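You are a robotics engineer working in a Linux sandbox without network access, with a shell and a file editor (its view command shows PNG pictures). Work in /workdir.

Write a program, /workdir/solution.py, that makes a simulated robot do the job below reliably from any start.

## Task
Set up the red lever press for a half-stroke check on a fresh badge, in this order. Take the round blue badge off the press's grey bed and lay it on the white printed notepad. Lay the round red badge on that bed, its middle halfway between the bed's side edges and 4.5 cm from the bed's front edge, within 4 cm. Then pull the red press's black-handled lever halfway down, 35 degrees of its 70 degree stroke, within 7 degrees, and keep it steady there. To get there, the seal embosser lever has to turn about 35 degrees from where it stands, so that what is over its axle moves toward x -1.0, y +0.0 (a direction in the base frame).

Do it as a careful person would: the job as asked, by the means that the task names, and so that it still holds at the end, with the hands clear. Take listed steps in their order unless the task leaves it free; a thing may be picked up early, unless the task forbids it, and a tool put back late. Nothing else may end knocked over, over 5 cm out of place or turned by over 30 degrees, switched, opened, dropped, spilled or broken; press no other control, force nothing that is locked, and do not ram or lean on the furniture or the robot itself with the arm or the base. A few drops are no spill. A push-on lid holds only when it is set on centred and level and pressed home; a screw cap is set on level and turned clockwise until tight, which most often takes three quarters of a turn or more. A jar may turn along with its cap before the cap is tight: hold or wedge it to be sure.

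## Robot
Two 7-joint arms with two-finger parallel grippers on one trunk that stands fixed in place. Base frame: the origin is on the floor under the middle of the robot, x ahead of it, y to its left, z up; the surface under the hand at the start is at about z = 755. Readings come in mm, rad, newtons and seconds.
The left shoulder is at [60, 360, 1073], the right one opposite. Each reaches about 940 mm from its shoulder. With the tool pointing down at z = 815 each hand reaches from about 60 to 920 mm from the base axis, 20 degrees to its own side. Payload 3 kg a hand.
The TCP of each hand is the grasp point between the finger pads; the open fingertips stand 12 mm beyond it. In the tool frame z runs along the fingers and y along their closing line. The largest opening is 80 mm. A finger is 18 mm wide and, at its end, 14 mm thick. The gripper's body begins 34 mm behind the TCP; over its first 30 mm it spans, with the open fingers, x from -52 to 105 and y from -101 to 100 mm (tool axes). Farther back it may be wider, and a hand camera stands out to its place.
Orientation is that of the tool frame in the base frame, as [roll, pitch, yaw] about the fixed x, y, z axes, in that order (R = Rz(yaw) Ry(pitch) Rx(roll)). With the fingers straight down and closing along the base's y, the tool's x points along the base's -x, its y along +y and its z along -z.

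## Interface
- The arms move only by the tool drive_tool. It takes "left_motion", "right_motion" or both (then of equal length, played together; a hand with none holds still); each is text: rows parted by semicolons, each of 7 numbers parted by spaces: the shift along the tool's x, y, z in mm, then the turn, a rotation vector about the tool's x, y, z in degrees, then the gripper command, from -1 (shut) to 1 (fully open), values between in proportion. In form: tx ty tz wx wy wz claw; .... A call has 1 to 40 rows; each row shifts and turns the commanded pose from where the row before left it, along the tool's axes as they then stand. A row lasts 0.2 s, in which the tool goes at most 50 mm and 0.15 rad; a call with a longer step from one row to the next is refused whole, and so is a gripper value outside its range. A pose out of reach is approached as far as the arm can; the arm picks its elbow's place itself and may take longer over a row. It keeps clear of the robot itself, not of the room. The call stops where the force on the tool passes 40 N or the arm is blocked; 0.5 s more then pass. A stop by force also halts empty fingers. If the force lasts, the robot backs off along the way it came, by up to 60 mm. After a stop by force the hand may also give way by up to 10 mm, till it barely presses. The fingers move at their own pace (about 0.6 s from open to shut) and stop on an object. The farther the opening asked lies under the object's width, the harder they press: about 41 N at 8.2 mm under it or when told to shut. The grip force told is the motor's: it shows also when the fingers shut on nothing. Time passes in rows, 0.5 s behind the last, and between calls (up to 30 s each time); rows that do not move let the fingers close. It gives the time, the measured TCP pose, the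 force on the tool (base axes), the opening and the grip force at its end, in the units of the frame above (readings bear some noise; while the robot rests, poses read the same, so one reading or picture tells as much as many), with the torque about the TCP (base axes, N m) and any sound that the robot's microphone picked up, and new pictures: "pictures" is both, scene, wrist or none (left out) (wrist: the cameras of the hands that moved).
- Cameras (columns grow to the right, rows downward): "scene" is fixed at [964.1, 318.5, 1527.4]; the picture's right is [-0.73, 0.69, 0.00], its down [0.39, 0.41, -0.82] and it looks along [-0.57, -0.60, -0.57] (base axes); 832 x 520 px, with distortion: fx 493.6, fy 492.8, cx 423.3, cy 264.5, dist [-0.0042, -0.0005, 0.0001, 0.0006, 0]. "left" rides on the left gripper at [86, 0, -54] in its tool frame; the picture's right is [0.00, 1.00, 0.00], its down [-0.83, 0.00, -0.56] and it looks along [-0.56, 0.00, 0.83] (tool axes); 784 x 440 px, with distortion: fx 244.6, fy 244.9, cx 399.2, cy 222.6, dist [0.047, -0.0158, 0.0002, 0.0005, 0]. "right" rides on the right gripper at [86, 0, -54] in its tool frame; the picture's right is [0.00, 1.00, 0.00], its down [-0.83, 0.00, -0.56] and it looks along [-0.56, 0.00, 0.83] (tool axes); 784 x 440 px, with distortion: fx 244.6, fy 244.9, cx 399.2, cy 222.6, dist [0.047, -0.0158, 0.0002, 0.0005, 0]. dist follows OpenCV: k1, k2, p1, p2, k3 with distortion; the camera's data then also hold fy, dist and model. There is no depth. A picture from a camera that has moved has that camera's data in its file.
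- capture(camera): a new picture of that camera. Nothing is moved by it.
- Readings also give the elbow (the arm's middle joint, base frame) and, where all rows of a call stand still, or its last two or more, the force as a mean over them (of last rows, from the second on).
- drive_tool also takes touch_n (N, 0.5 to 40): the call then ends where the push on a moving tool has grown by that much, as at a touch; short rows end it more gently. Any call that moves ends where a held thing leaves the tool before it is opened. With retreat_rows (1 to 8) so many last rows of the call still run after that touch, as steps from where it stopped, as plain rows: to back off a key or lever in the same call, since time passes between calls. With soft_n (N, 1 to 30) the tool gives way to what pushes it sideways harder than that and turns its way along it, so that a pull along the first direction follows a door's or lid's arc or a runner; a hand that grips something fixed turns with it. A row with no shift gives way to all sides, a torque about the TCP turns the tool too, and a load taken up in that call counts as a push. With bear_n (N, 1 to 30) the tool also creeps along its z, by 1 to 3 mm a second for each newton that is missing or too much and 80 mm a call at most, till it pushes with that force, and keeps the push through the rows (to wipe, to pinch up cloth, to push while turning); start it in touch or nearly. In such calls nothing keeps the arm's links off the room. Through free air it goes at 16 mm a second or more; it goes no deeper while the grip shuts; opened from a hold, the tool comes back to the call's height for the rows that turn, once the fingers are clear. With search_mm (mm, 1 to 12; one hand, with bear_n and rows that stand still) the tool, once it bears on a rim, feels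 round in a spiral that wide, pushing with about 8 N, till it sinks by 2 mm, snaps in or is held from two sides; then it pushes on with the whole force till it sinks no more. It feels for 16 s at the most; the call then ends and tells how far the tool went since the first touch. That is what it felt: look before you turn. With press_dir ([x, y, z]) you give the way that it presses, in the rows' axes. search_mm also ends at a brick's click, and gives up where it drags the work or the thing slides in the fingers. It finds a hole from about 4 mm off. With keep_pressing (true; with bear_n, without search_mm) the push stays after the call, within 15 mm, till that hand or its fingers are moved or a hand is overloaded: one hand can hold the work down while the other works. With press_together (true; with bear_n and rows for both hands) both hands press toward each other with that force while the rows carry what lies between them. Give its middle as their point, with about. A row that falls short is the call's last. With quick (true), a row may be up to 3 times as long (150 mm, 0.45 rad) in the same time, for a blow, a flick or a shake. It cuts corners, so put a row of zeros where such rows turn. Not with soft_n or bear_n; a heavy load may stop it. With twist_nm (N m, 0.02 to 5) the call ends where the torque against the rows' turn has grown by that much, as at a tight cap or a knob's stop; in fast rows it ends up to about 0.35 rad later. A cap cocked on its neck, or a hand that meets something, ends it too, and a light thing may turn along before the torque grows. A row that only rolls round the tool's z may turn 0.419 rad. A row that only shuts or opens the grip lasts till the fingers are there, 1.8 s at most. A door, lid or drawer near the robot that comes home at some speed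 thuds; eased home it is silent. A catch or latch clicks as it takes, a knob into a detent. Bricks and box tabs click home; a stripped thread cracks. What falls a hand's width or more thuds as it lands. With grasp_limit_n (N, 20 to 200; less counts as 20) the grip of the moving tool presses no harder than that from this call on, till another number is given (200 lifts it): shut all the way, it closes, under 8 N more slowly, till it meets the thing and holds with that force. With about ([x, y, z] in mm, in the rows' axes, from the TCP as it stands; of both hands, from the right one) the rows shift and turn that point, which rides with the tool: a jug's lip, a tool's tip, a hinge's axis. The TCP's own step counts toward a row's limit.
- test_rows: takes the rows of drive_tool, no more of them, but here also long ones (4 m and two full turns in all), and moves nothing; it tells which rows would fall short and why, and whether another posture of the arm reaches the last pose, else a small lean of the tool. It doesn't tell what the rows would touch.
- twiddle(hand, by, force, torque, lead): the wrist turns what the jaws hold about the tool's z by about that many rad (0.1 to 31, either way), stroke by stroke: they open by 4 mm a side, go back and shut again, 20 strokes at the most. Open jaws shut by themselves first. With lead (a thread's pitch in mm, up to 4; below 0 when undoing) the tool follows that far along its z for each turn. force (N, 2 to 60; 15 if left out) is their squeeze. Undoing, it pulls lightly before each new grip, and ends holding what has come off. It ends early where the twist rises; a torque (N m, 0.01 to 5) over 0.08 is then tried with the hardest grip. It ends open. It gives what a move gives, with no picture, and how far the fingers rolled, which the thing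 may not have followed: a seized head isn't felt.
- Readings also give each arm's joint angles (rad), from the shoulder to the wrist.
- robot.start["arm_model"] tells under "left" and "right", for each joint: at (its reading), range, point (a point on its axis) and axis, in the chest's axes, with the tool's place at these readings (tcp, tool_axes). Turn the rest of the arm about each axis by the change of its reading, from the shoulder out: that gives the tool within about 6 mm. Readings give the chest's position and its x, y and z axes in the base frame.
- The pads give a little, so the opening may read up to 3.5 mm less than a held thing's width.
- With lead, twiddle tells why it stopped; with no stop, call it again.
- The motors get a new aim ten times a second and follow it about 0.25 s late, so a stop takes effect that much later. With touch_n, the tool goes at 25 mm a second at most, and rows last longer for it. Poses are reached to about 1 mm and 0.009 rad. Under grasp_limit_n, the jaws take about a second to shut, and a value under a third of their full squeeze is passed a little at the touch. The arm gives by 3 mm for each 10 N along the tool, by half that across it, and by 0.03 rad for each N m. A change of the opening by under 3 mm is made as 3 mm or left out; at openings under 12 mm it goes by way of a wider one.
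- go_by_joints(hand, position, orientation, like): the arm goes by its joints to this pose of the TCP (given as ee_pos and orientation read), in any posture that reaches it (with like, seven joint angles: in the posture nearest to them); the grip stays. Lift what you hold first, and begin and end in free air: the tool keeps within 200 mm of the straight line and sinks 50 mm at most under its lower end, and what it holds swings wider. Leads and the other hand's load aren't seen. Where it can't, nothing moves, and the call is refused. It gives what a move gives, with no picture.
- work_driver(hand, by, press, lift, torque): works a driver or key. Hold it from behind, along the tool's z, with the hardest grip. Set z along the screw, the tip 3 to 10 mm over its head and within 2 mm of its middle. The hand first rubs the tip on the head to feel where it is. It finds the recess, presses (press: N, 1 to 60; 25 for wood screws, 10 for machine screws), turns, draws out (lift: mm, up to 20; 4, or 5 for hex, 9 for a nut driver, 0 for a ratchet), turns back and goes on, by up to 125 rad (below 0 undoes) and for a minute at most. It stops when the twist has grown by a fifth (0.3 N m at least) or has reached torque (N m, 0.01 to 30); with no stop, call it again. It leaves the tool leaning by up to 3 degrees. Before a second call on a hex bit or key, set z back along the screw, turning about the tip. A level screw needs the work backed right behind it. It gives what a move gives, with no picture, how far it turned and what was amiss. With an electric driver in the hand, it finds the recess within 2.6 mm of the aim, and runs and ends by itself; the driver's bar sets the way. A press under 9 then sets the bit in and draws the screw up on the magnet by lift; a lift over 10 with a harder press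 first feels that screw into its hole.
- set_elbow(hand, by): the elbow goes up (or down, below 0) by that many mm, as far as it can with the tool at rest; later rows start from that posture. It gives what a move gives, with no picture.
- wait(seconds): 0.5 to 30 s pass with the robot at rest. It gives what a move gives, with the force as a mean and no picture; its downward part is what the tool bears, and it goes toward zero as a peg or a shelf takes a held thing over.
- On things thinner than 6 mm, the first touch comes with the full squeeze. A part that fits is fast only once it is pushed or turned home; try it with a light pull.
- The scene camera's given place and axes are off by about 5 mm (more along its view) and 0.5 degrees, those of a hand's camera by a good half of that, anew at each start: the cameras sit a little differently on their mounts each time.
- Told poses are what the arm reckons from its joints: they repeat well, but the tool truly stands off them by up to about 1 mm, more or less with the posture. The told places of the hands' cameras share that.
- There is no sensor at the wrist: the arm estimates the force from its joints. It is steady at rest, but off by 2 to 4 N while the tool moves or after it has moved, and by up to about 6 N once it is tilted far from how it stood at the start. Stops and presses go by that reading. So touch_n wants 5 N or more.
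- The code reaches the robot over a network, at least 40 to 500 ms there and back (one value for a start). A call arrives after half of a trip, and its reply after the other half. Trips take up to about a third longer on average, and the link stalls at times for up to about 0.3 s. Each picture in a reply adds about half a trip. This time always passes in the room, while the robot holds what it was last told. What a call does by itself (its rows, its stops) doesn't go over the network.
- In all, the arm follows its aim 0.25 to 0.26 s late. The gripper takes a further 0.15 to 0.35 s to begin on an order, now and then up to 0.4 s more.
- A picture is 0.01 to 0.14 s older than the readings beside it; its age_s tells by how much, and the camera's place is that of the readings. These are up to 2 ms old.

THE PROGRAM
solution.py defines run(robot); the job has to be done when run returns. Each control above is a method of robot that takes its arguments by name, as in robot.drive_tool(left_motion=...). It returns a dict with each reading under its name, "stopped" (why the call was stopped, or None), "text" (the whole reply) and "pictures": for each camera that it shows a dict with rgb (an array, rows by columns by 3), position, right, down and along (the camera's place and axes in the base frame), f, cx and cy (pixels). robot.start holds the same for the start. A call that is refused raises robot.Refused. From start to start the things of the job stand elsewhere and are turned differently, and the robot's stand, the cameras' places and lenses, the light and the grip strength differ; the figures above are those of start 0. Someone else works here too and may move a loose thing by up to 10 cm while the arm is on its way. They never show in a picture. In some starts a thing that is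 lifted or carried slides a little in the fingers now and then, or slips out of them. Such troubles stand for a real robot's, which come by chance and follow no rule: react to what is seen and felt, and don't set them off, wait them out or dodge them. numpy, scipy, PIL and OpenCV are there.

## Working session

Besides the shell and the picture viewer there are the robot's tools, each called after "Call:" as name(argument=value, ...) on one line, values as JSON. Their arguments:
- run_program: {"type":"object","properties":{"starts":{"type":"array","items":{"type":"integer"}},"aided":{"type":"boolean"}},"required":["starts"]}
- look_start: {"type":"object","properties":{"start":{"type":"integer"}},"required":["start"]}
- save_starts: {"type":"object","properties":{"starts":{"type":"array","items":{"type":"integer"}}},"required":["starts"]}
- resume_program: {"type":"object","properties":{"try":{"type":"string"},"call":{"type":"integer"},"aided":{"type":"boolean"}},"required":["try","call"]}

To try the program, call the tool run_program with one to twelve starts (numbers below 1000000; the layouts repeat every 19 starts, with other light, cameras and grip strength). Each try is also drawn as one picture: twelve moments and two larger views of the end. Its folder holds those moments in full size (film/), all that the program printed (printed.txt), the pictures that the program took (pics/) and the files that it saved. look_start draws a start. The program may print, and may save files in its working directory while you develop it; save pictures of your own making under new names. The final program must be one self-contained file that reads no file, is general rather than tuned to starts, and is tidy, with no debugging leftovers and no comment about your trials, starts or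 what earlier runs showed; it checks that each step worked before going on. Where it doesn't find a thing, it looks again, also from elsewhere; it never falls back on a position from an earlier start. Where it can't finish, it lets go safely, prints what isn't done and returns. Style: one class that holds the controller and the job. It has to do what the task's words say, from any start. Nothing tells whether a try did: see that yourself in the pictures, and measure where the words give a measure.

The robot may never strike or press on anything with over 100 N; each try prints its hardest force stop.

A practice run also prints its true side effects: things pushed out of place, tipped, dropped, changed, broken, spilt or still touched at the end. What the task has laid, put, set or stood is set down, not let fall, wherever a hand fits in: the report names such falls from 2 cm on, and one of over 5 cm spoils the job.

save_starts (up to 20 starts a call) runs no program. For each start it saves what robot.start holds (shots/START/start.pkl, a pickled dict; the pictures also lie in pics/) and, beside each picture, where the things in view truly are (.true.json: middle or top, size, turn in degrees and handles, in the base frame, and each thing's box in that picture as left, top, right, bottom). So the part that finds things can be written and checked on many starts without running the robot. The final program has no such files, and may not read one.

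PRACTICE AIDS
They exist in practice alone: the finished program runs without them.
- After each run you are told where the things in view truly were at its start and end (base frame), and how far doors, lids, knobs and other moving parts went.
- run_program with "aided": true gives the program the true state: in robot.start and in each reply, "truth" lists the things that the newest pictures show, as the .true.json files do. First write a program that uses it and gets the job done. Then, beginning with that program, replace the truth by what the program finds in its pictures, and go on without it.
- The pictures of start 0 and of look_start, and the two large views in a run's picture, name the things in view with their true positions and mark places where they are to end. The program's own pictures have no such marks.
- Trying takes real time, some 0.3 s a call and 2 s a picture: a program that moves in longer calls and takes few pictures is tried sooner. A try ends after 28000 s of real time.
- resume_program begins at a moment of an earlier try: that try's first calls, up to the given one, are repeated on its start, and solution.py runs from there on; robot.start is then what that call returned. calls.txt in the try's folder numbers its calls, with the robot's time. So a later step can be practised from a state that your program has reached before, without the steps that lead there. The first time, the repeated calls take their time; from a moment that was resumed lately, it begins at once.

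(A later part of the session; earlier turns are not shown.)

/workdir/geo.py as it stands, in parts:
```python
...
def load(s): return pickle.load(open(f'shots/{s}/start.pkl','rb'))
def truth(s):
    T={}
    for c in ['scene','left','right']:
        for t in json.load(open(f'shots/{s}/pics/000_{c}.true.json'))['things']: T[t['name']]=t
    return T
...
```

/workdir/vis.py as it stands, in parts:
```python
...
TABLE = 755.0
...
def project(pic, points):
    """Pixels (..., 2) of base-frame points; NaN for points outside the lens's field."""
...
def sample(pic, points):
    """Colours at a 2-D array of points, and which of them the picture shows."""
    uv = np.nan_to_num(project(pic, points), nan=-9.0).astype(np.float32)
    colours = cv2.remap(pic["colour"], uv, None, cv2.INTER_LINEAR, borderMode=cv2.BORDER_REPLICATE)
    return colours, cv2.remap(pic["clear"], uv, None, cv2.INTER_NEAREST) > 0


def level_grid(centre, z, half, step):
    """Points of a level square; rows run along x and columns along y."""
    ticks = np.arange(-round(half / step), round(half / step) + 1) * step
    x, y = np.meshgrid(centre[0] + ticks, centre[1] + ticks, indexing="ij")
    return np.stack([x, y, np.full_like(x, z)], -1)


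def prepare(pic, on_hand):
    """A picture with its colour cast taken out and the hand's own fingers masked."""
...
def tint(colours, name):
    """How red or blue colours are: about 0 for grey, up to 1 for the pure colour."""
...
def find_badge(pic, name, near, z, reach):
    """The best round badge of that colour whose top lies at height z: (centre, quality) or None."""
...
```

View /workdir/v/a.png

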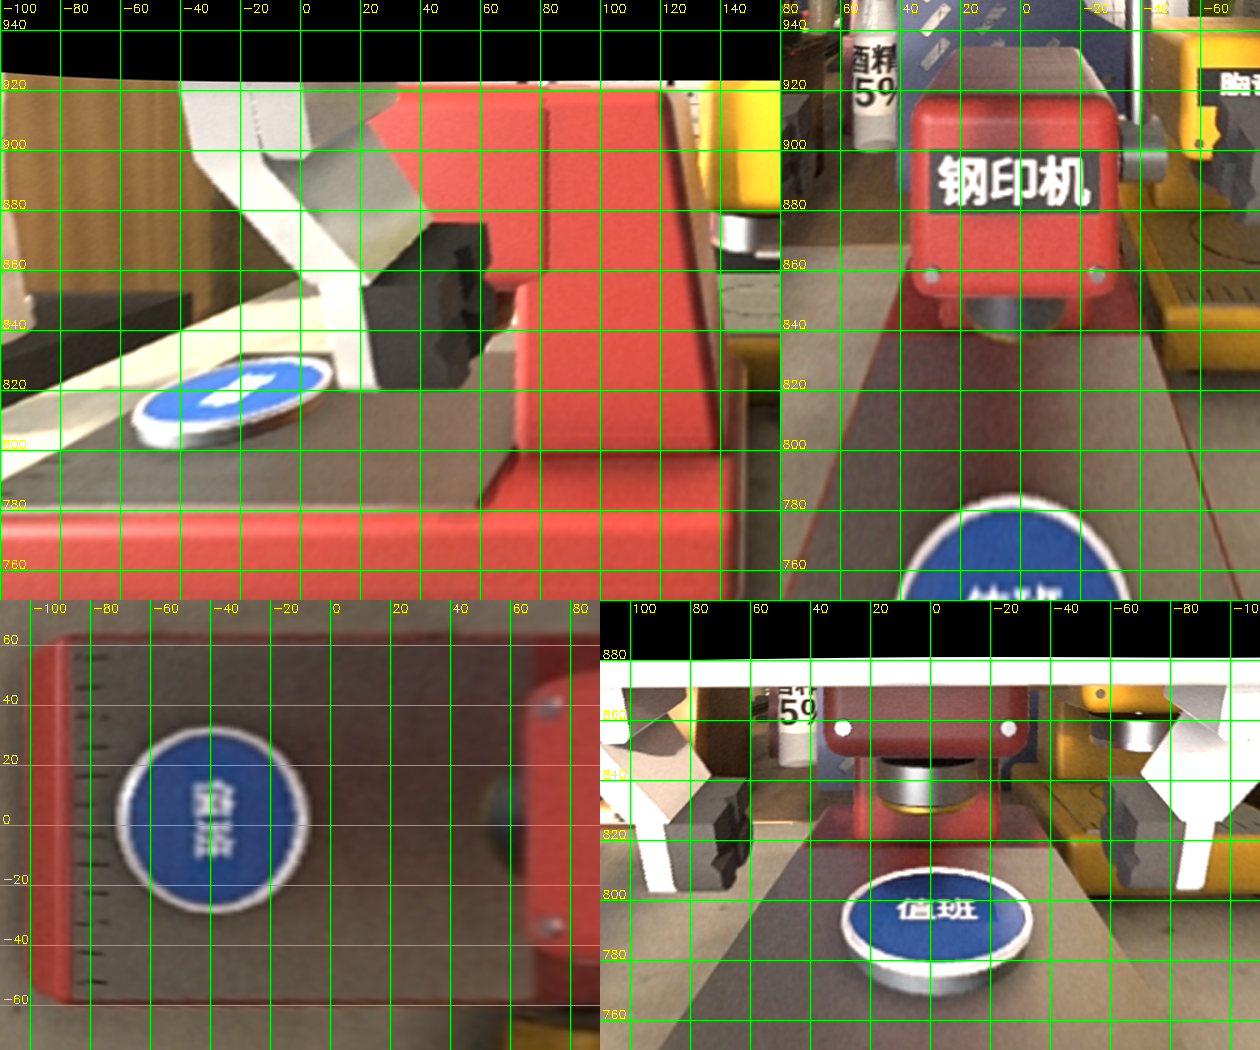

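```bash
cd /workdir; cat >> vis.py <<'EOF'


BED_LENGTH, BED_WIDTH, BED_HEIGHT = 154.0, 120.0, 40.0
PRESS_BASE = ((-2, 232), (-61, 61), (3, 39))
PRESS_HEAD = ((90, 206), (-34.5, 34.5), (97, 166))
PRESS_COLUMN = ((156, 218), (-34.5, 34.5), (39, 130))
PIVOT = np.array([145.0, -54.0, 129.0])
HANDLE_SPAN, HANDLE_RADIUS = (150.0, 250.0), 12.5


def turned(axis, degrees):
    return Rotation.from_euler(axis, degrees, degrees=True).as_matrix()


def corners(box):
    return np.array([(x, y, z) for x in box[0] for y in box[1] for z in box[2]], float)


def from_press(press, points):
    """Base-frame places of points given in the frame of a press (x, y, turn)."""
    return np.asarray(points, float) @ turned("z", press[2]).T + [press[0], press[1], TABLE]


def fit_press(pics, guess):
    """Match the outline of the press's red body to the pictures: (x, y, turn), quality."""
    bed = ((0, BED_LENGTH), (-BED_WIDTH / 2, BED_WIDTH / 2), (BED_HEIGHT, BED_HEIGHT))
    parts = [(corners(box), red) for box, red in ((PRESS_BASE, 1), (bed, 0), (PRESS_COLUMN, 1), (PRESS_HEAD, 1))]
    zoom, views = 3, []
    for pic in pics:
        around = project(pic, from_press(guess, corners(((-60, 260), (-130, 130), (0, 170)))))
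        if np.isnan(around).all():
            continue
        low = np.clip(np.nanmin(around, 0), 0, None).astype(int)
        high = np.clip(np.nanmax(around, 0), 0, pic["clear"].shape[::-1]).astype(int)
        if (high - low).min() < 20:
            continue
        window = np.s_[low[1]:high[1], low[0]:high[0]]
        redness = cv2.resize(tint(pic["colour"][window], "red"), None, fx=zoom, fy=zoom)
        clear = cv2.resize(pic["clear"][window], None, fx=zoom, fy=zoom, interpolation=cv2.INTER_NEAREST)
        views.append((pic, low, np.clip((redness - 0.33) / 0.1, -1, 1) * clear))

    def agreement(press):
        total, area = 0.0, 1.0
        for pic, low, evidence in views:
            mask = np.zeros(evidence.shape, np.uint8)
            for points, red in parts:
                uv = (project(pic, from_press(press, points)) - low + 0.5) * zoom - 0.5
                uv = uv[np.isfinite(uv).all(1)]
                if len(uv) > 2:
                    cv2.fillConvexPoly(mask, cv2.convexHull(np.round(uv * 16).astype(np.int32)), red, shift=4)
            count = cv2.countNonZero(mask)
            total, area = total + cv2.mean(evidence, mask)[0] * count, area + count
        return total, total / area

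    seeds = [np.add(guess, (dx, dy, turn)) for dx in range(-80, 21, 20) for dy in (-30, 0, 30) for turn in (-24, -12, 0, 12, 24)]
    press = max(seeds, key=lambda p: agreement(p)[0])
    for size in (8.0, 3.0):
        simplex = press + np.vstack([np.zeros(3), np.diag([size, size, size / 2])])
        press = optimize.minimize(lambda p: -agreement(p)[0], press, method="Nelder-Mead",
                                  options=dict(initial_simplex=simplex, xatol=0.1, fatol=5.0)).x
    return press, agreement(press)[1]


def lever_axis(angle):
    return turned("y", -angle)[:, 2]


def fit_lever(pic, press):
    """The lever's angle from a side view, as the place of its dark handle: angle, quality."""
    angles = np.arange(-6.0, 75.0, 0.5)
    reach = np.linspace(HANDLE_SPAN[0] + 8, HANDLE_SPAN[1] - 8, 15)
    pivot, scores = from_press(press, PIVOT), []
    for angle in angles:
        axis = turned("z", press[2]) @ lever_axis(angle)
        line = pivot + reach[:, None] * axis
        across = np.cross(line - pic["position"], axis)
        across /= np.linalg.norm(across, axis=1, keepdims=True)
        offsets = np.array([-18.0, -8.0, 0.0, 8.0, 18.0])
        colours, seen = sample(pic, line[:, None] + across[:, None] * offsets[:, None])
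        light = np.log(colours.max(-1) + 10.0)
        contrast = light[:, [0, -1]] - light[:, 1:-1].max(1, keepdims=True)
        scores.append(np.min(np.mean(np.tanh(contrast / 0.5) * seen[:, [0, -1]], 0)))
    scores = np.array(scores)
    near_best = (scores > 0.8 * scores.max()) & (np.abs(angles - angles[scores.argmax()]) < 4)
    return (angles[near_best].mean() if near_best.any() else 0.0), scores.max()


def raised_points(pics, centre, half):
    """Points on things that stand up from the table, by a plane sweep through the first picture."""
    eye = np.asarray(pics[0]["position"], float)
    ground = level_grid(centre, TABLE, half, 2.0)
    heights = np.arange(0.0, 190.0, 6.0)

    def detail(pic, points):
        colours, seen = sample(pic, points)
        light = cv2.GaussianBlur(np.log(colours + 25.0), (0, 0), 0.8)
        return light - cv2.GaussianBlur(light, (0, 0), 3.0), cv2.erode(seen.astype(np.uint8), np.ones((9, 9))) > 0

    reference, usable = detail(pics[0], ground)
    costs = []
    for height in heights:
        points = ground + (eye - ground) * height / (eye[2] - TABLE)
        others = [detail(pic, points) for pic in pics[1:]]
        mismatch = np.mean([np.abs(texture - reference).mean(-1) for texture, _ in others], 0)
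        costs.append(np.where(np.all([seen for _, seen in others], 0), cv2.blur(mismatch, (7, 7)), 9.0))
    costs = np.array(costs)
    level, flat, best = costs.argmin(0), costs[:3].min(0), costs.min(0)
    energy = cv2.blur(np.abs(reference).mean(-1), (7, 7))
    raised = usable & (flat < 9.0) & (best < 0.6 * flat) & (best < 0.55 * energy) & (energy > 0.025)
    raised = cv2.morphologyEx(raised.astype(np.uint8), cv2.MORPH_OPEN, np.ones((3, 3))) > 0
    return (ground + (eye - ground) * (heights[level] / (eye[2] - TABLE))[..., None])[raised]
EOF
cat > ev2.py <<'EOF'
import geo,time,sys,glob,numpy as np
from vis import *
out=[]
for s in [0,2,4,11,15,16]:
    T=geo.truth(s);D=f'runs/003_start{s}/pics/'
    R=[prepare(geo.pic(f[:-4]),True) for f in sorted(glob.glob(D+'*_right.png'))]
    L=[prepare(geo.pic(f[:-4]),True) for f in sorted(glob.glob(D+'*_left.png'))]
    bed=np.array(T['seal embosser bed']['top']);tp=np.array([bed[0]-86,bed[1],0])
    blue=np.array(T['blue badge blank']['centre']);red=np.array(T['red badge blank']['centre'])
    line=f'{s}: '
    for idx in ([4],[5],[6],[5,6]):
        t=time.time();pr,q=fit_press([R[i] for i in idx],tp+[7,5,0]);line+=f' {idx} {np.round(pr-tp,1)} q{q:.2f}'
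    print(line,round(time.time()-t,1))
    print('    blue',[np.round((lambda f:[*(f[0]-blue)[:2],f[1]] if f else [0])(find_badge(R[i],'blue',blue,803,100)),1).tolist() for i in (5,6,7)],
      'red',[np.round((lambda f:[*(f[0]-red)[:2],f[1]] if f else [0])(find_badge(L[i],'red',red,763,100)),1).tolist() for i in (4,5)],'lever',np.round(fit_lever(R[9],pr),2))
    im=np.zeros((520,1000,3),np.uint8)
    for V,c in ((R[1:4],T['pad of statements']['centre']),(L[1:4],red)):
        t=time.time();P=raised_points(V,c,260);t=time.time()-t
        for p in P[np.argsort(P[:,2])]:
            h=p[2]-755;col=cv2.applyColorMap(np.uint8([[min(255,h*1.4)]]),cv2.COLORMAP_JET)[0,0].tolist()
            cv2.circle(im,(int(500-(p[1]-bed[1])),int(300-(p[0]-bed[0]))),1,col,-1)
        cv2.circle(im,(int(500-(c[1]-bed[1])),int(300-(c[0]-bed[0]))),29,(255,255,255),1)
    cv2.rectangle(im,(440,300-146),(560,386),(255,255,255),1)
    out.append(cv2.resize(im,None,fx=.7,fy=.7,interpolation=cv2.INTER_AREA))
print(t)
cv2.imwrite('v/a.png',np.vstack([np.hstack(out[i:i+2]) for i in (0,2,4)]))
EOF
python3 ev2.py
```

```text
0:  [4] [ 3.4 -6.3  1.5] q0.52 [5] [ 2.4 -0.4 -0.2] q0.35 [6] [ 0.6 -1.1  0.1] q0.10 [5, 6] [ 1.3  0.  -0.4] q0.18 0.6
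    blue [[3.1, -1.9, 27.5], [2.7, -1.2, 27.8], [4.2, -0.5, 28.5]] red [[-4.4, -1.9, 27.6], [-4.0, -1.1, 27.8]] lever [-4.5   0.21]
2:  [4] [-2.3 -4.6  1.1] q0.46 [5] [-0.   0.6  0.1] q0.30 [6] [-0.7  0.9 -0.2] q0.09 [5, 6] [ 0.2  0.9 -0. ] q0.16 0.7
    blue [[0.3, 0.1, 26.8], [0.7, 0.4, 27.2], [1.7, 1.8, 27.6]] red [[-3.1, 1.2, 26.3], [-6.8, 1.9, 25.4]] lever [-5.    0.23]
4:  [4] [-0.  -0.6  0.3] q0.57 [5] [ 0.2  1.9 -0. ] q0.47 [6] [ 0.4  1.9 -0.1] q0.11 [5, 6] [0.3 1.5 0.2] q0.23 0.6
    blue [[0.4, 1.9, 26.7], [-0.0, 1.9, 26.7], [36.8, -1.7, 25.4]] red [[1.0, 0.6, 27.8], [3.6, 0.3, 28.7]] lever [-5.25  0.11]
11:  [4] [-2.7 -4.4  0.9] q0.42 [5] [-1.7 -2.4  0. ] q0.13 [6] [-2.9 -4.5  0.4] q-0.02 [5, 6] [-2.2 -5.   0.7] q0.03 0.6
    blue [[-0.1, -2.6, 27.4], [-1.3, -3.3, 27.6], [-0.5, -3.4, 27.8]] red [[4.1, -0.3, 27.4], [5.8, -0.5, 28.0]] lever [-6.    0.06]
15:  [4] [-4.7 -1.2  0.3] q0.59 [5] [-4.3  1.   0.1] q0.44 [6] [-4.1  0.8  0.1] q0.06 [5, 6] [-4.   0.8  0.2] q0.19 0.6
    blue [[-4.2, 0.8, 26.8], [-4.4, 1.0, 26.9], [-6.5, 1.6, 26.2]] red [[-0.5, -4.6, 27.2], [0.2, -6.2, 27.6]] lever [-6.    0.04]
16:  [4] [-6.8 -7.3  1. ] q0.49 [5] [-6.4 -3.3 -0.3] q0.47 [6] [-7.8 -3.9 -0.2] q0.13 [5, 6] [-7.1 -4.1  0. ] q0.24 0.5
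    blue [[-5.5, -4.7, 26.8], [-6.1, -4.5, 27.2], [-4.5, -4.0, 27.8]] red [[2.2, 0.4, 26.9], [2.7, 0.6, 27.0]] lever [-6.   0.1]
0.308438777923584
```

View /workdir/v/a.png

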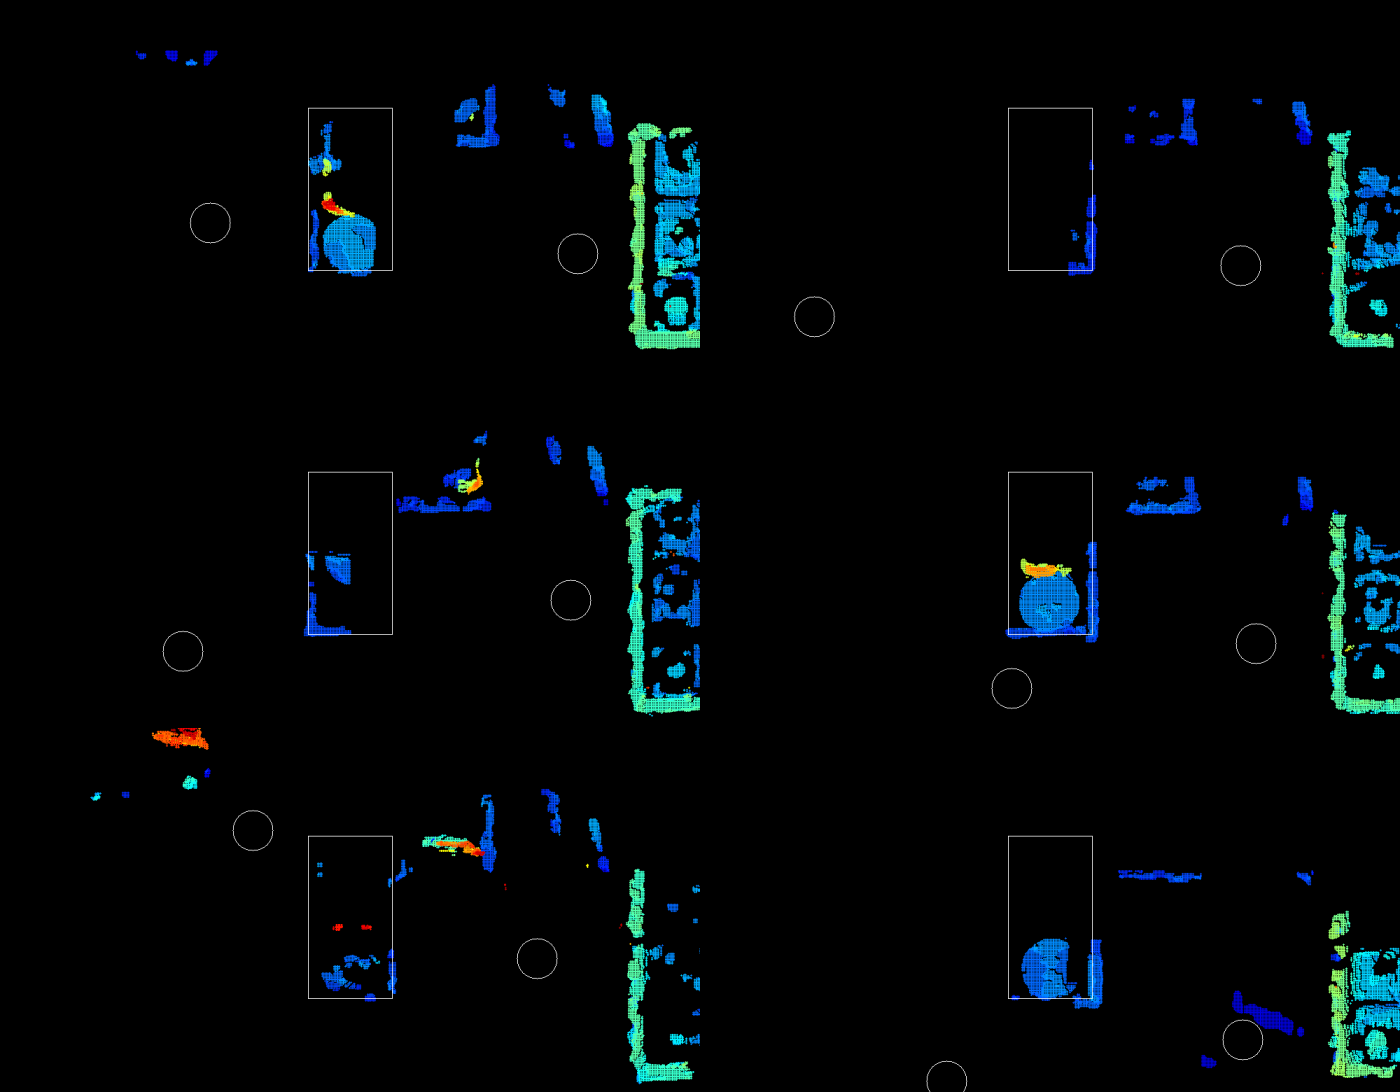

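```bash
cd /workdir; python3 -c "
from geo import *
o=[]
for s,h in [(0,'left'),(4,'right'),(3,'left'),(16,'right')]:
    im=load(s)['pictures'][h]['rgb'][270:440,120:680,::-1]
    o.append(cv2.resize(im,None,fx=2.5,fy=2.5,interpolation=cv2.INTER_CUBIC))
im=np.vstack(o[:3])
for u in range(150,680,50): cv2.putText(im,str(u),(int((u-120)*2.5),12),0,.4,(0,255,255)); cv2.line(im,(int((u-120)*2.5),0),(int((u-120)*2.5),8),(0,255,0))
for v in range(280,440,20): cv2.putText(im,str(v),(0,int((v-270)*2.5)),0,.4,(0,255,255))
cv2.imwrite('v/a.png',im)
"
```

```text
(no output)
```

View /workdir/v/a.png

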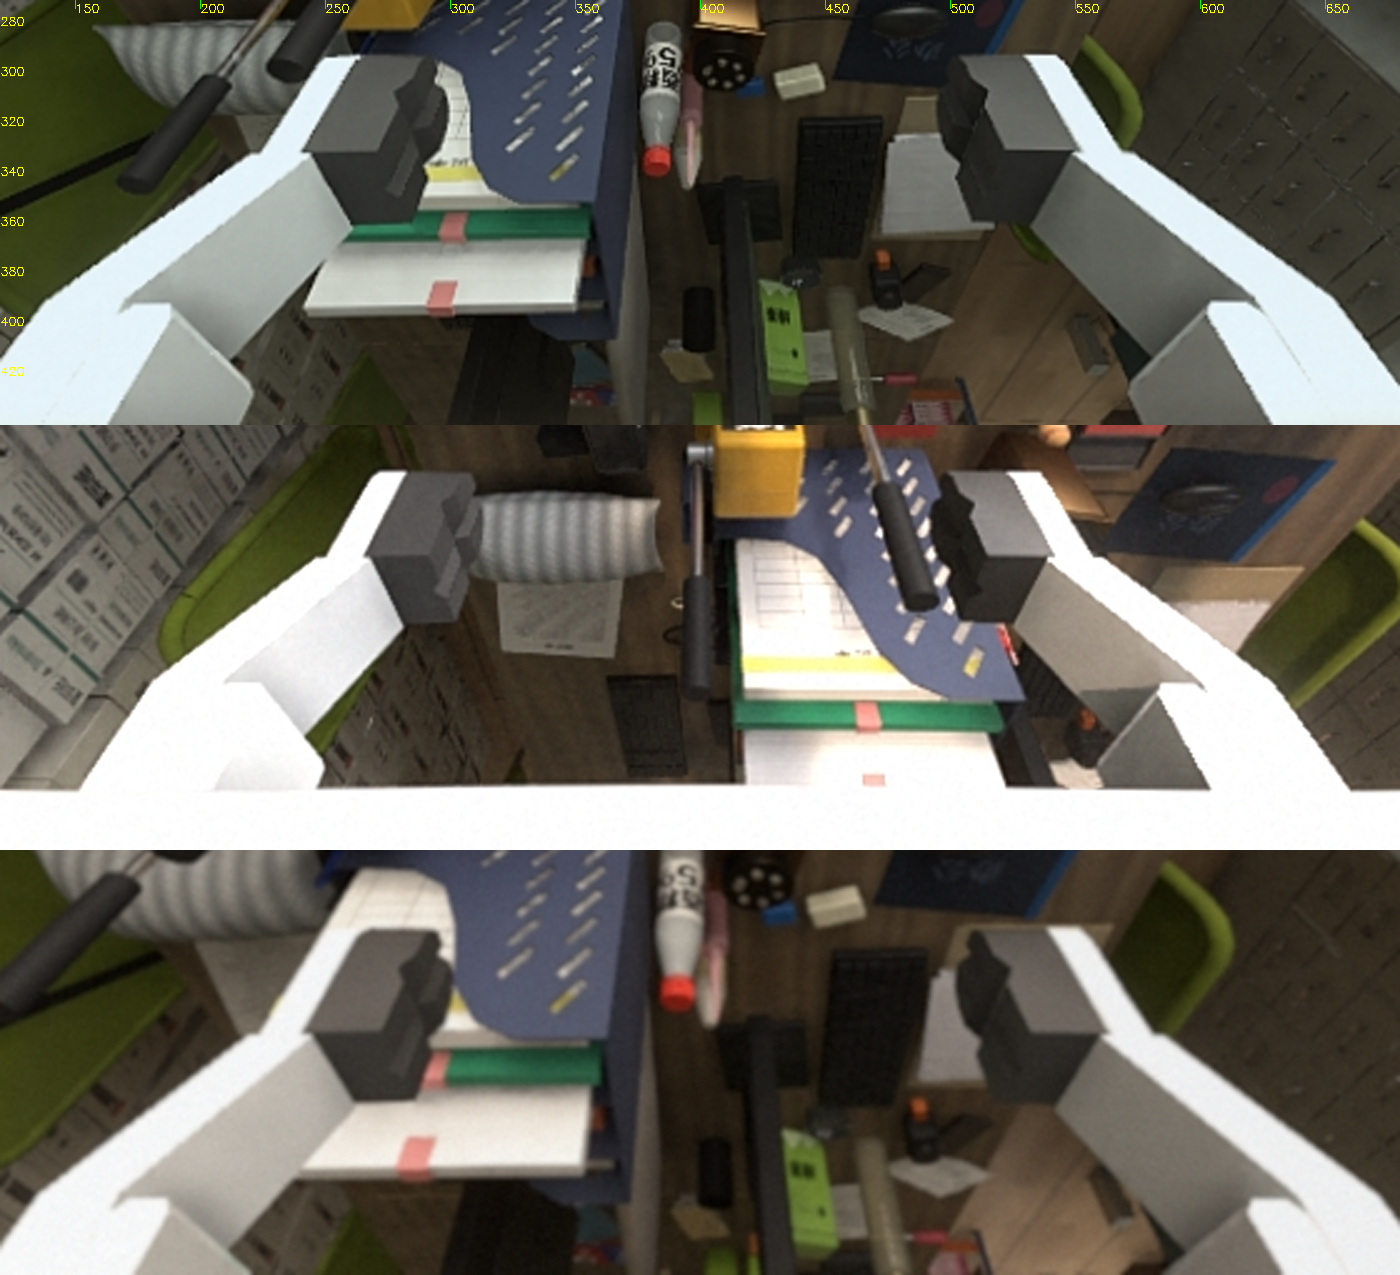

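```bash
cd /workdir; cat >> vis.py <<'EOF'


PAD_SEAM = [9.0, 50.5, -7.0]
def camera_shift(pic, place, axes, width):
    """How far a hand's camera sits off its told place (tool axes), from the seams of the finger pads."""
    x, y, z = PAD_SEAM
    y = y - 40.0 + width / 2
    seam = np.vstack([np.linspace((x, y, 10.0), (x, y, z + 1), 8), np.linspace((x - 2, y, z), (2 - x, y, z), 8)])
    seam = np.vstack([seam, seam * [1, -1, 1]])
    outward = np.sign(seam * [0, 1, 0])
    shift = np.zeros(3)
    for step, count in ((1.5, 11), (0.25, 6)):
        ticks = np.arange(-count, count + 1) * step
        shifts = shift + np.stack(np.meshgrid(ticks, ticks, ticks), -1).reshape(-1, 3)
        shell, pad = (np.log(sample(pic, place + (seam + side * outward - shifts[:, None]) @ axes.T)[0].mean(-1) + 20.0)
                      for side in (0.5 + step * 0.6, -0.5 - step * 0.6))
        contrast = np.tanh(shell - pad).reshape(len(shifts), 4, -1).mean(-1)
        score = contrast.mean(1) + contrast.min(1)
        shift = shifts[score.argmax()]
    return shift, score.max()
EOF
cat > ev3.py <<'EOF'
import geo,time,sys,glob,numpy as np,vis
from vis import *
if len(sys.argv)>1: vis.PAD_SEAM[:]=map(float,sys.argv[1:4])
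S={}
for s in range(19):
    d=geo.load(s)
    for h in('left','right'):
        R=Rotation.from_euler('xyz',d[h+'_orientation']).as_matrix()
        S[s,h]=camera_shift(prepare(d['pictures'][h],True),np.array(d[h+'_ee_pos']),R,80.)
A=np.array([v[0] for v in S.values()]);print('mean',A.mean(0),'sd',A.std(0),'max',np.abs(A).max(0),'scores',np.round(np.sort([v[1] for v in S.values()])[[0,1,2,19,-1]],2))
CAM=np.array([[0,1,0],[-0.8266,0,-0.5628],[-0.5628,0,0.8266]]);print('cam axes sd',(A@CAM.T).std(0),(A@CAM.T).mean(0))
E=[]
for s in [0,2,4,11,15,16]:
    T=geo.truth(s);D=f'runs/003_start{s}/pics/';line=f'{s}:'
    for h,n,z,idx in(('right','blue',803,(5,6,7)),('left','red',763,(4,5))):
        fs=sorted(glob.glob(D+f'*_{h}.png'));c=np.array(T[n+' badge blank']['centre'])
        for i in idx:
            p=prepare(geo.pic(fs[i][:-4]),True)
            R=np.stack([p['right'],p['down'],p['along']],1)@CAM
            p['position']=p['position']+R@S[s,h][0]
            cc=c+[60,-6,0] if (s,h,i)==(4,'right',7) else c
            f=find_badge(p,n,cc,z,100);e=[*(R.T@[*(f[0]-cc)[:2],0])[:2],f[1]];E.append(e);line+=' %s'%np.round(e,1)
    print(line)
print(np.mean(E,0),np.std(E,0))
EOF
python3 ev3.py
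```

```text
mean [ 1.76973684 -0.21052632 -3.71710526] sd [2.42409884 1.84918751 3.22774315] max [ 6.25  4.25 11.  ] scores [0.77 0.88 0.95 1.18 1.35]
cam axes sd [1.84918751 2.01290747 3.49899562] [-0.21052632  0.62912237 -4.06856711]
0: [-1.6 -1.2 27.7] [-0.8 -0.5 28.1] [-3.   0.2 28.9] [ 0.2 -0.9 27.9] [-0.8 -0.1 28.3]
2: [ 0.2 -1.7 27.1] [ 0.  -1.3 27.7] [-2.5  0.1 28.5] [-0.   0.7 28. ] [-0.3  1.4 28.2]
4: [-0.2  0.7 27.6] [ 0.9  0.7 27.9] [15.3  2.9 27.9] [ 0.5  0.9 27.5] [-1.1  0.5 28.1]
11: [ 0.3  1.3 27.6] [ 1.5  0.7 27.9] [-0.   0.5 28.4] [ 0.5 -0.3 27.4] [-1.4 -0.5 28.1]
15: [ 0.5  0.5 27.5] [ 0.8  0.8 28. ] [-0.9  1.4 28.6] [-0.9  0.2 27.4] [-3.1  0.9 28. ]
16: [ 0.2 -0.4 26.9] [ 0.2 -0.3 27.5] [-2.3  0.1 28.4] [ 0.9  0.2 27.5] [-1.1  0.3 28. ]
[ 0.06379625  0.27258672 27.88730484] [3.06160792 0.9083793  0.44794669]
```

```bash
cd /workdir; python3 ev3.py 9 48.3 -7.2 | cut -c1-150; python3 - <<'EOF'
import geo,glob,numpy as np,cv2
from vis import *
o=[]
for f in ['003_start4/pics/015_right','003_start11/pics/014_right','003_start0/pics/012_right','003_start11/pics/020_right']:
    fs=glob.glob('runs/'+f+'.png')
    if not fs: print('no',f); continue
    p=prepare(geo.pic('runs/'+f),True)
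    t=np.dstack([tint(p['colour'],'blue'),0.15*(1-p['clear']),tint(p['colour'],'red')])
    o.append(np.hstack([p['colour'][:,150:650,::-1].clip(0,255),t[:,150:650]*255]).astype(np.uint8))
cv2.imwrite('v/a.png',cv2.resize(np.vstack([np.hstack(o[:2]),np.hstack(o[2:4])]),None,fx=.8,fy=.8))
EOF
```

```text
mean [-0.97368421  0.21052632 -2.14473684] sd [3.57797975 2.89425833 3.31644208] max [15.   13.75  9.25] scores [0.74 0.87 0.88 1.12 1.26]
cam axes sd [2.89425833 2.46444996 4.21040198] [ 0.21052632  2.01190526 -1.22485   ]
0: [-4.7 -1.1 27.5] [-4.3 -0.5 27.9] [-6.   0.3 28.6] [-2.3 -1.2 27.7] [-3.  -0.4 28.1]
2: [-2.3 -1.6 26.9] [-2.9 -1.4 27.5] [-5.   0.1 28.2] [-2.8  0.7 27.8] [-2.7  1.4 27.9]
4: [-2.5  0.7 27.4] [-1.8  0.7 27.7] [14.2  3.  27.4] [-2.6  0.9 27.3] [-3.8  0.5 27.9]
11: [-2.4  1.4 27.5] [-1.5  0.7 27.7] [-2.7  0.5 28.1] [-2.7 -0.3 27.3] [-4.2 -0.5 27.8]
15: [-1.9  0.4 27.4] [-1.9  0.6 27.9] [-3.   1.2 28.3] [-4.2  0.3 27.3] [-6.1  1.  27.8]
16: [-1.9 -0.7 26.6] [-2.2 -0.5 27.3] [-4.1 -0.1 28. ] [-2.1  0.2 27.3] [-3.6  0.4 27.7]
[-2.56539347  0.22272752 27.66269762] [3.33242388 0.93585345 0.39797908]
no 003_start11/pics/014_right
no 003_start0/pics/012_rightTraceback (most recent call last):
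  File "<stdin>", line 10, in <module>
    return _nx.concatenate(arrs, 1, dtype=dtype, casting=casting)
           ~~~~~~~~~~~~~~~^^^^^^^^^^^^^^^^^^^^^^^^^^^^^^^^^^^^^^^
ValueError: need at least one array to concatenate
```

View /workdir/v/a.png

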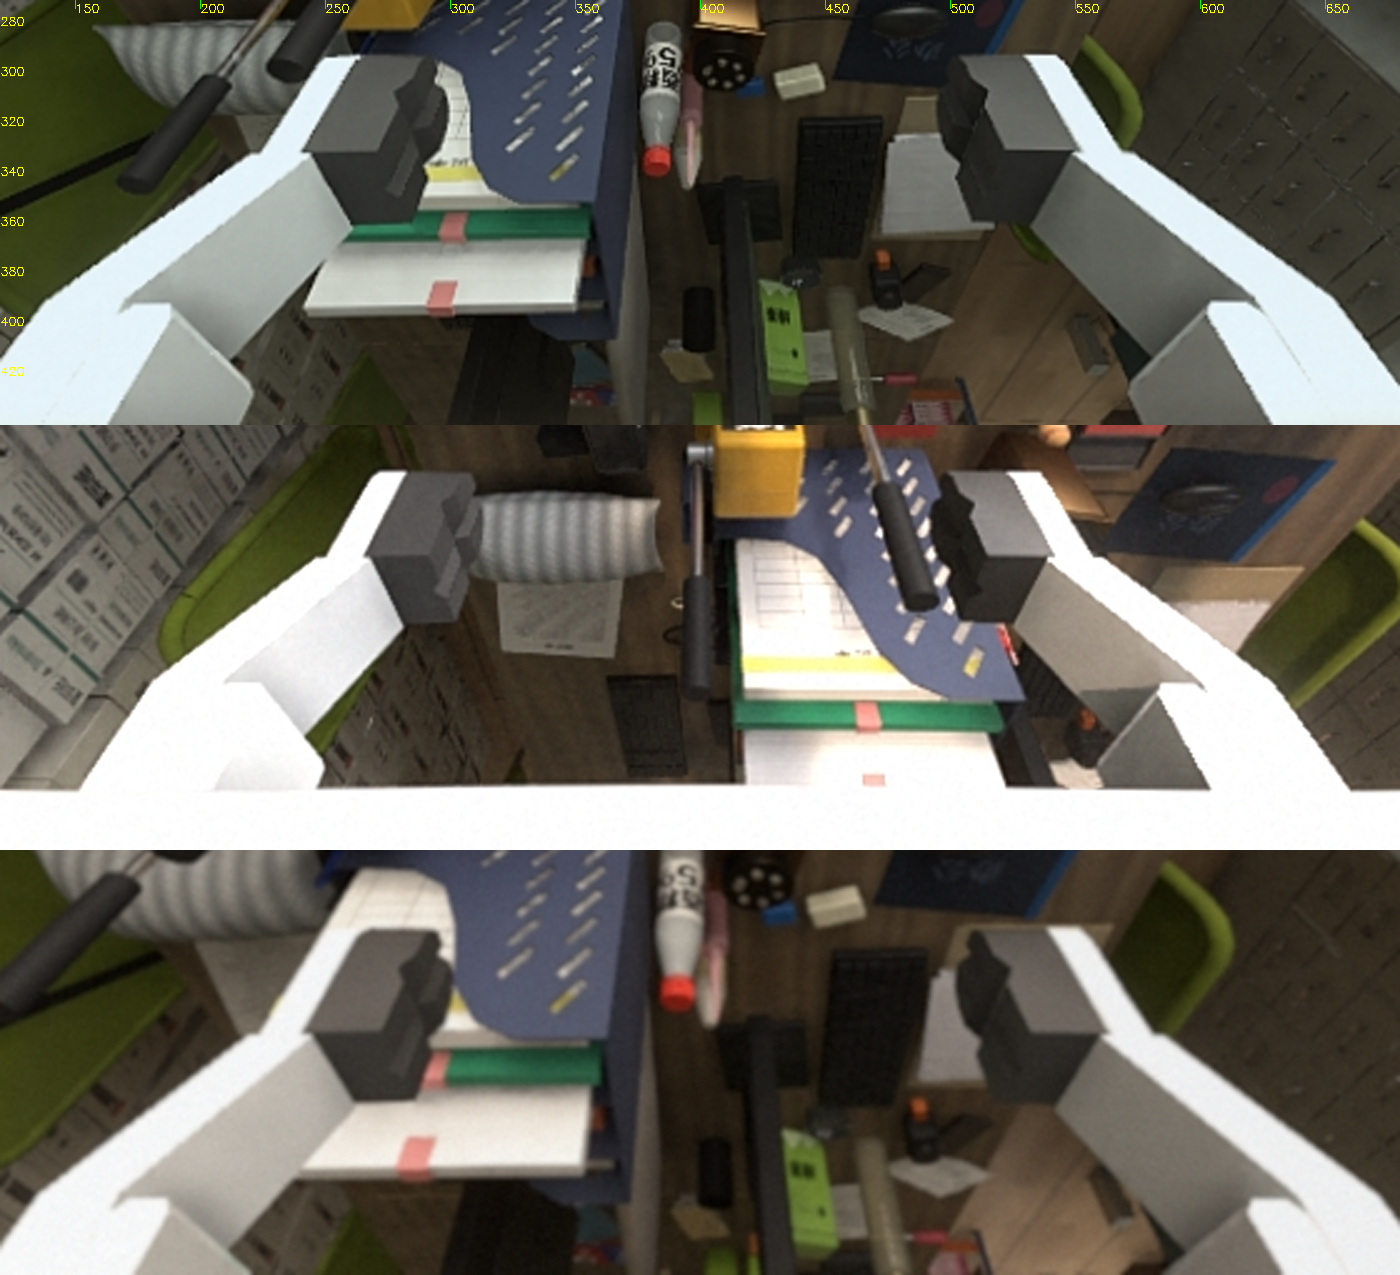

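```bash
cd /workdir; python3 - <<'EOF'
import re
s=open('vis.py').read()
i=s.index('PAD_SEAM = ')
s=s[:i]+'''PAD_SEAM = [50.5, 50.5, -7.0]
def camera_shift(views):
    """How far a hand's camera sits off its told place, in tool axes, from the seams between the open
    fingers and their dark pads. Each view is (picture, TCP, tool axes)."""
    tip, root, z = PAD_SEAM
    seam = np.vstack([np.linspace((9, tip, 10), (9, root, z + 1), 8), np.linspace((7, root, z), (-7, root, z), 8)])
    seam = np.vstack([seam, seam * [1, -1, 1]])
    outward = np.sign(seam * [0, 1, 0])
    shift = np.zeros(3)
    for step, count in ((1.5, 9), (0.3, 6)):
        ticks = np.arange(-count, count + 1) * step
        shifts = shift + np.stack(np.meshgrid(ticks, ticks, ticks), -1).reshape(-1, 3)
        contrasts = []
        for pic, place, axes in views:
            shell, pad = (sample(pic, place + (seam + side * outward - shifts[:, None]) @ axes.T)[0].mean(-1)
                          for side in (0.5 + step * 0.6, -0.5 - step * 0.6))
            contrasts.append(np.tanh(np.log((shell + 20.0) / (pad + 20.0))))
        edges = np.min(contrasts, 0).reshape(len(shifts), 4, -1).mean(-1)
        score = edges.mean(1) + edges.min(1) - (shifts ** 2).sum(1) / 1500.0
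        shift = shifts[score.argmax()]
    return shift, score.max()
'''
open('vis.py','w').write(s)
EOF
cat > ev3.py <<'EOF'
import geo,time,sys,glob,numpy as np,vis
from vis import *
CAM=np.array([[0,1,0],[-0.8266,0,-0.5628],[-0.5628,0,0.8266]])
ST=[]
for s in range(19):
    d=geo.load(s)
    for h in('left','right'):
        ST.append([(prepare(d['pictures'][h],True),np.array(d[h+'_ee_pos']),Rotation.from_euler('xyz',d[h+'_orientation']).as_matrix())])
def view(f):
    p=prepare(geo.pic(f[:-4]),True);R=np.stack([p['right'],p['down'],p['along']],1)@CAM
    return p,p['position']-R@[86.3,0,-53.9],R
RU=[]
for s in [0,2,4,11,15,16]:
    T=geo.truth(s);D=f'runs/003_start{s}/pics/'
    for h,n,z,idx in(('right','blue',803,(5,6,7) if s!=4 else (5,6)),('left','red',763,(4,5))):
        V=[view(f) for f in sorted(glob.glob(D+f'*_{h}.png'))]
        RU.append((V[:4],[V[i] for i in idx],n,z,np.array(T[n+' badge blank']['centre'])))
for seam in [(50.5,50.5,-7),(49.5,50.5,-7),(49.5,49.5,-6),(48.5,49.5,-6),(49,49,-5.5),(48,49,-5.5),(48.5,48.5,-5),(47.5,48.5,-5)]:
    vis.PAD_SEAM[:]=seam
    r=[camera_shift(v) for v in ST];A=np.array([x[0] for x in r])@CAM.T
    E=[];Rr=[]
    for V,W,n,z,c in RU:
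        sh=camera_shift(V)[0]
        for p,_,R in W:
            f=find_badge(dict(p,position=p['position']+R@sh),n,c,z,60);E.append([*(R.T@[*(f[0]-c)[:2],0])[:2],f[1]]);Rr.append(np.linalg.norm(p['position']-c))
    E=np.array(E);near=np.array(Rr)<170
    print(seam,'score %.3f'%np.mean([x[1] for x in r]),'mean',A.mean(0).round(1),'sd',A.std(0).round(1),'max',abs(A).max(0).round(0),'| near',E[near].mean(0).round(1),'far',E[~near].mean(0).round(1),'sd',E.std(0).round(1))
EOF
python3 ev3.py; python3 - <<'EOF'
import geo,glob,numpy as np,cv2
from vis import *
o=[]
for s,i in [(4,7),(11,6),(0,5),(11,9)]:
    p=prepare(geo.pic(sorted(glob.glob(f'runs/003_start{s}/pics/*_right.png'))[i][:-4]),True)
    t=np.dstack([tint(p['colour'],'blue'),0.15*(1-p['clear']),tint(p['colour'],'red')])
    o.append(np.hstack([p['colour'][:,200:600,::-1].clip(0,255),t[:,200:600]*255]).astype(np.uint8))
cv2.imwrite('v/b.png',cv2.resize(np.vstack([np.hstack(o[:2]),np.hstack(o[2:4])]),None,fx=.8,fy=.8))
EOF
```

```text
(50.5, 50.5, -7) score 1.135 mean [-0.2  0.6 -4.1] sd [1.8 2.  3.5] max [ 4.  4. 10.] | near [-1.3  0.3 28.3] far [ 0.2 -0.2 27.6] sd [1.2 0.9 0.4]
(49.5, 50.5, -7) score 1.071 mean [-0.2  1.1 -3.6] sd [1.8 2.  3.5] max [ 4.  5. 10.] | near [-2.1  0.2 28.3] far [-0.5 -0.3 27.6] sd [1.2 0.9 0.5]
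(49.5, 49.5, -6) score 1.167 mean [-0.2  0.8 -1.5] sd [1.8 2.  3.4] max [4. 4. 8.] | near [-1.4  0.2 27.8] far [-0.5 -0.3 27.4] sd [1.1 0.9 0.3]
(48.5, 49.5, -6) score 1.117 mean [-0.1  1.2 -1.3] sd [1.9 2.  3.6] max [4. 5. 8.] | near [-2.   0.2 27.8] far [-1.1 -0.3 27.4] sd [1.1 0.9 0.3]
(49, 49, -5.5) score 1.177 mean [-0.3  0.9 -0.2] sd [1.8 2.  3.4] max [4. 5. 7.] | near [-1.4  0.3 27.5] far [-0.9 -0.3 27.2] sd [1.1 0.9 0.3]
(48, 49, -5.5) score 1.134 mean [-0.2  1.4  0.2] sd [1.8 1.8 3.4] max [4. 5. 7.] | near [-2.2  0.2 27.6] far [-1.6 -0.3 27.2] sd [1.1 0.9 0.3]
(48.5, 48.5, -5) score 1.194 mean [-0.2  1.   1. ] sd [1.8 1.9 3.4] max [4. 5. 8.] | near [-1.2  0.2 27.3] far [-1.  -0.3 27.1] sd [1.  0.9 0.3]
(47.5, 48.5, -5) score 1.137 mean [-0.2  1.6  1.4] sd [1.8 1.9 3.4] max [4. 5. 8.] | near [-2.3  0.2 27.4] far [-2.  -0.3 27.1] sd [1.1 0.9 0.3]
```

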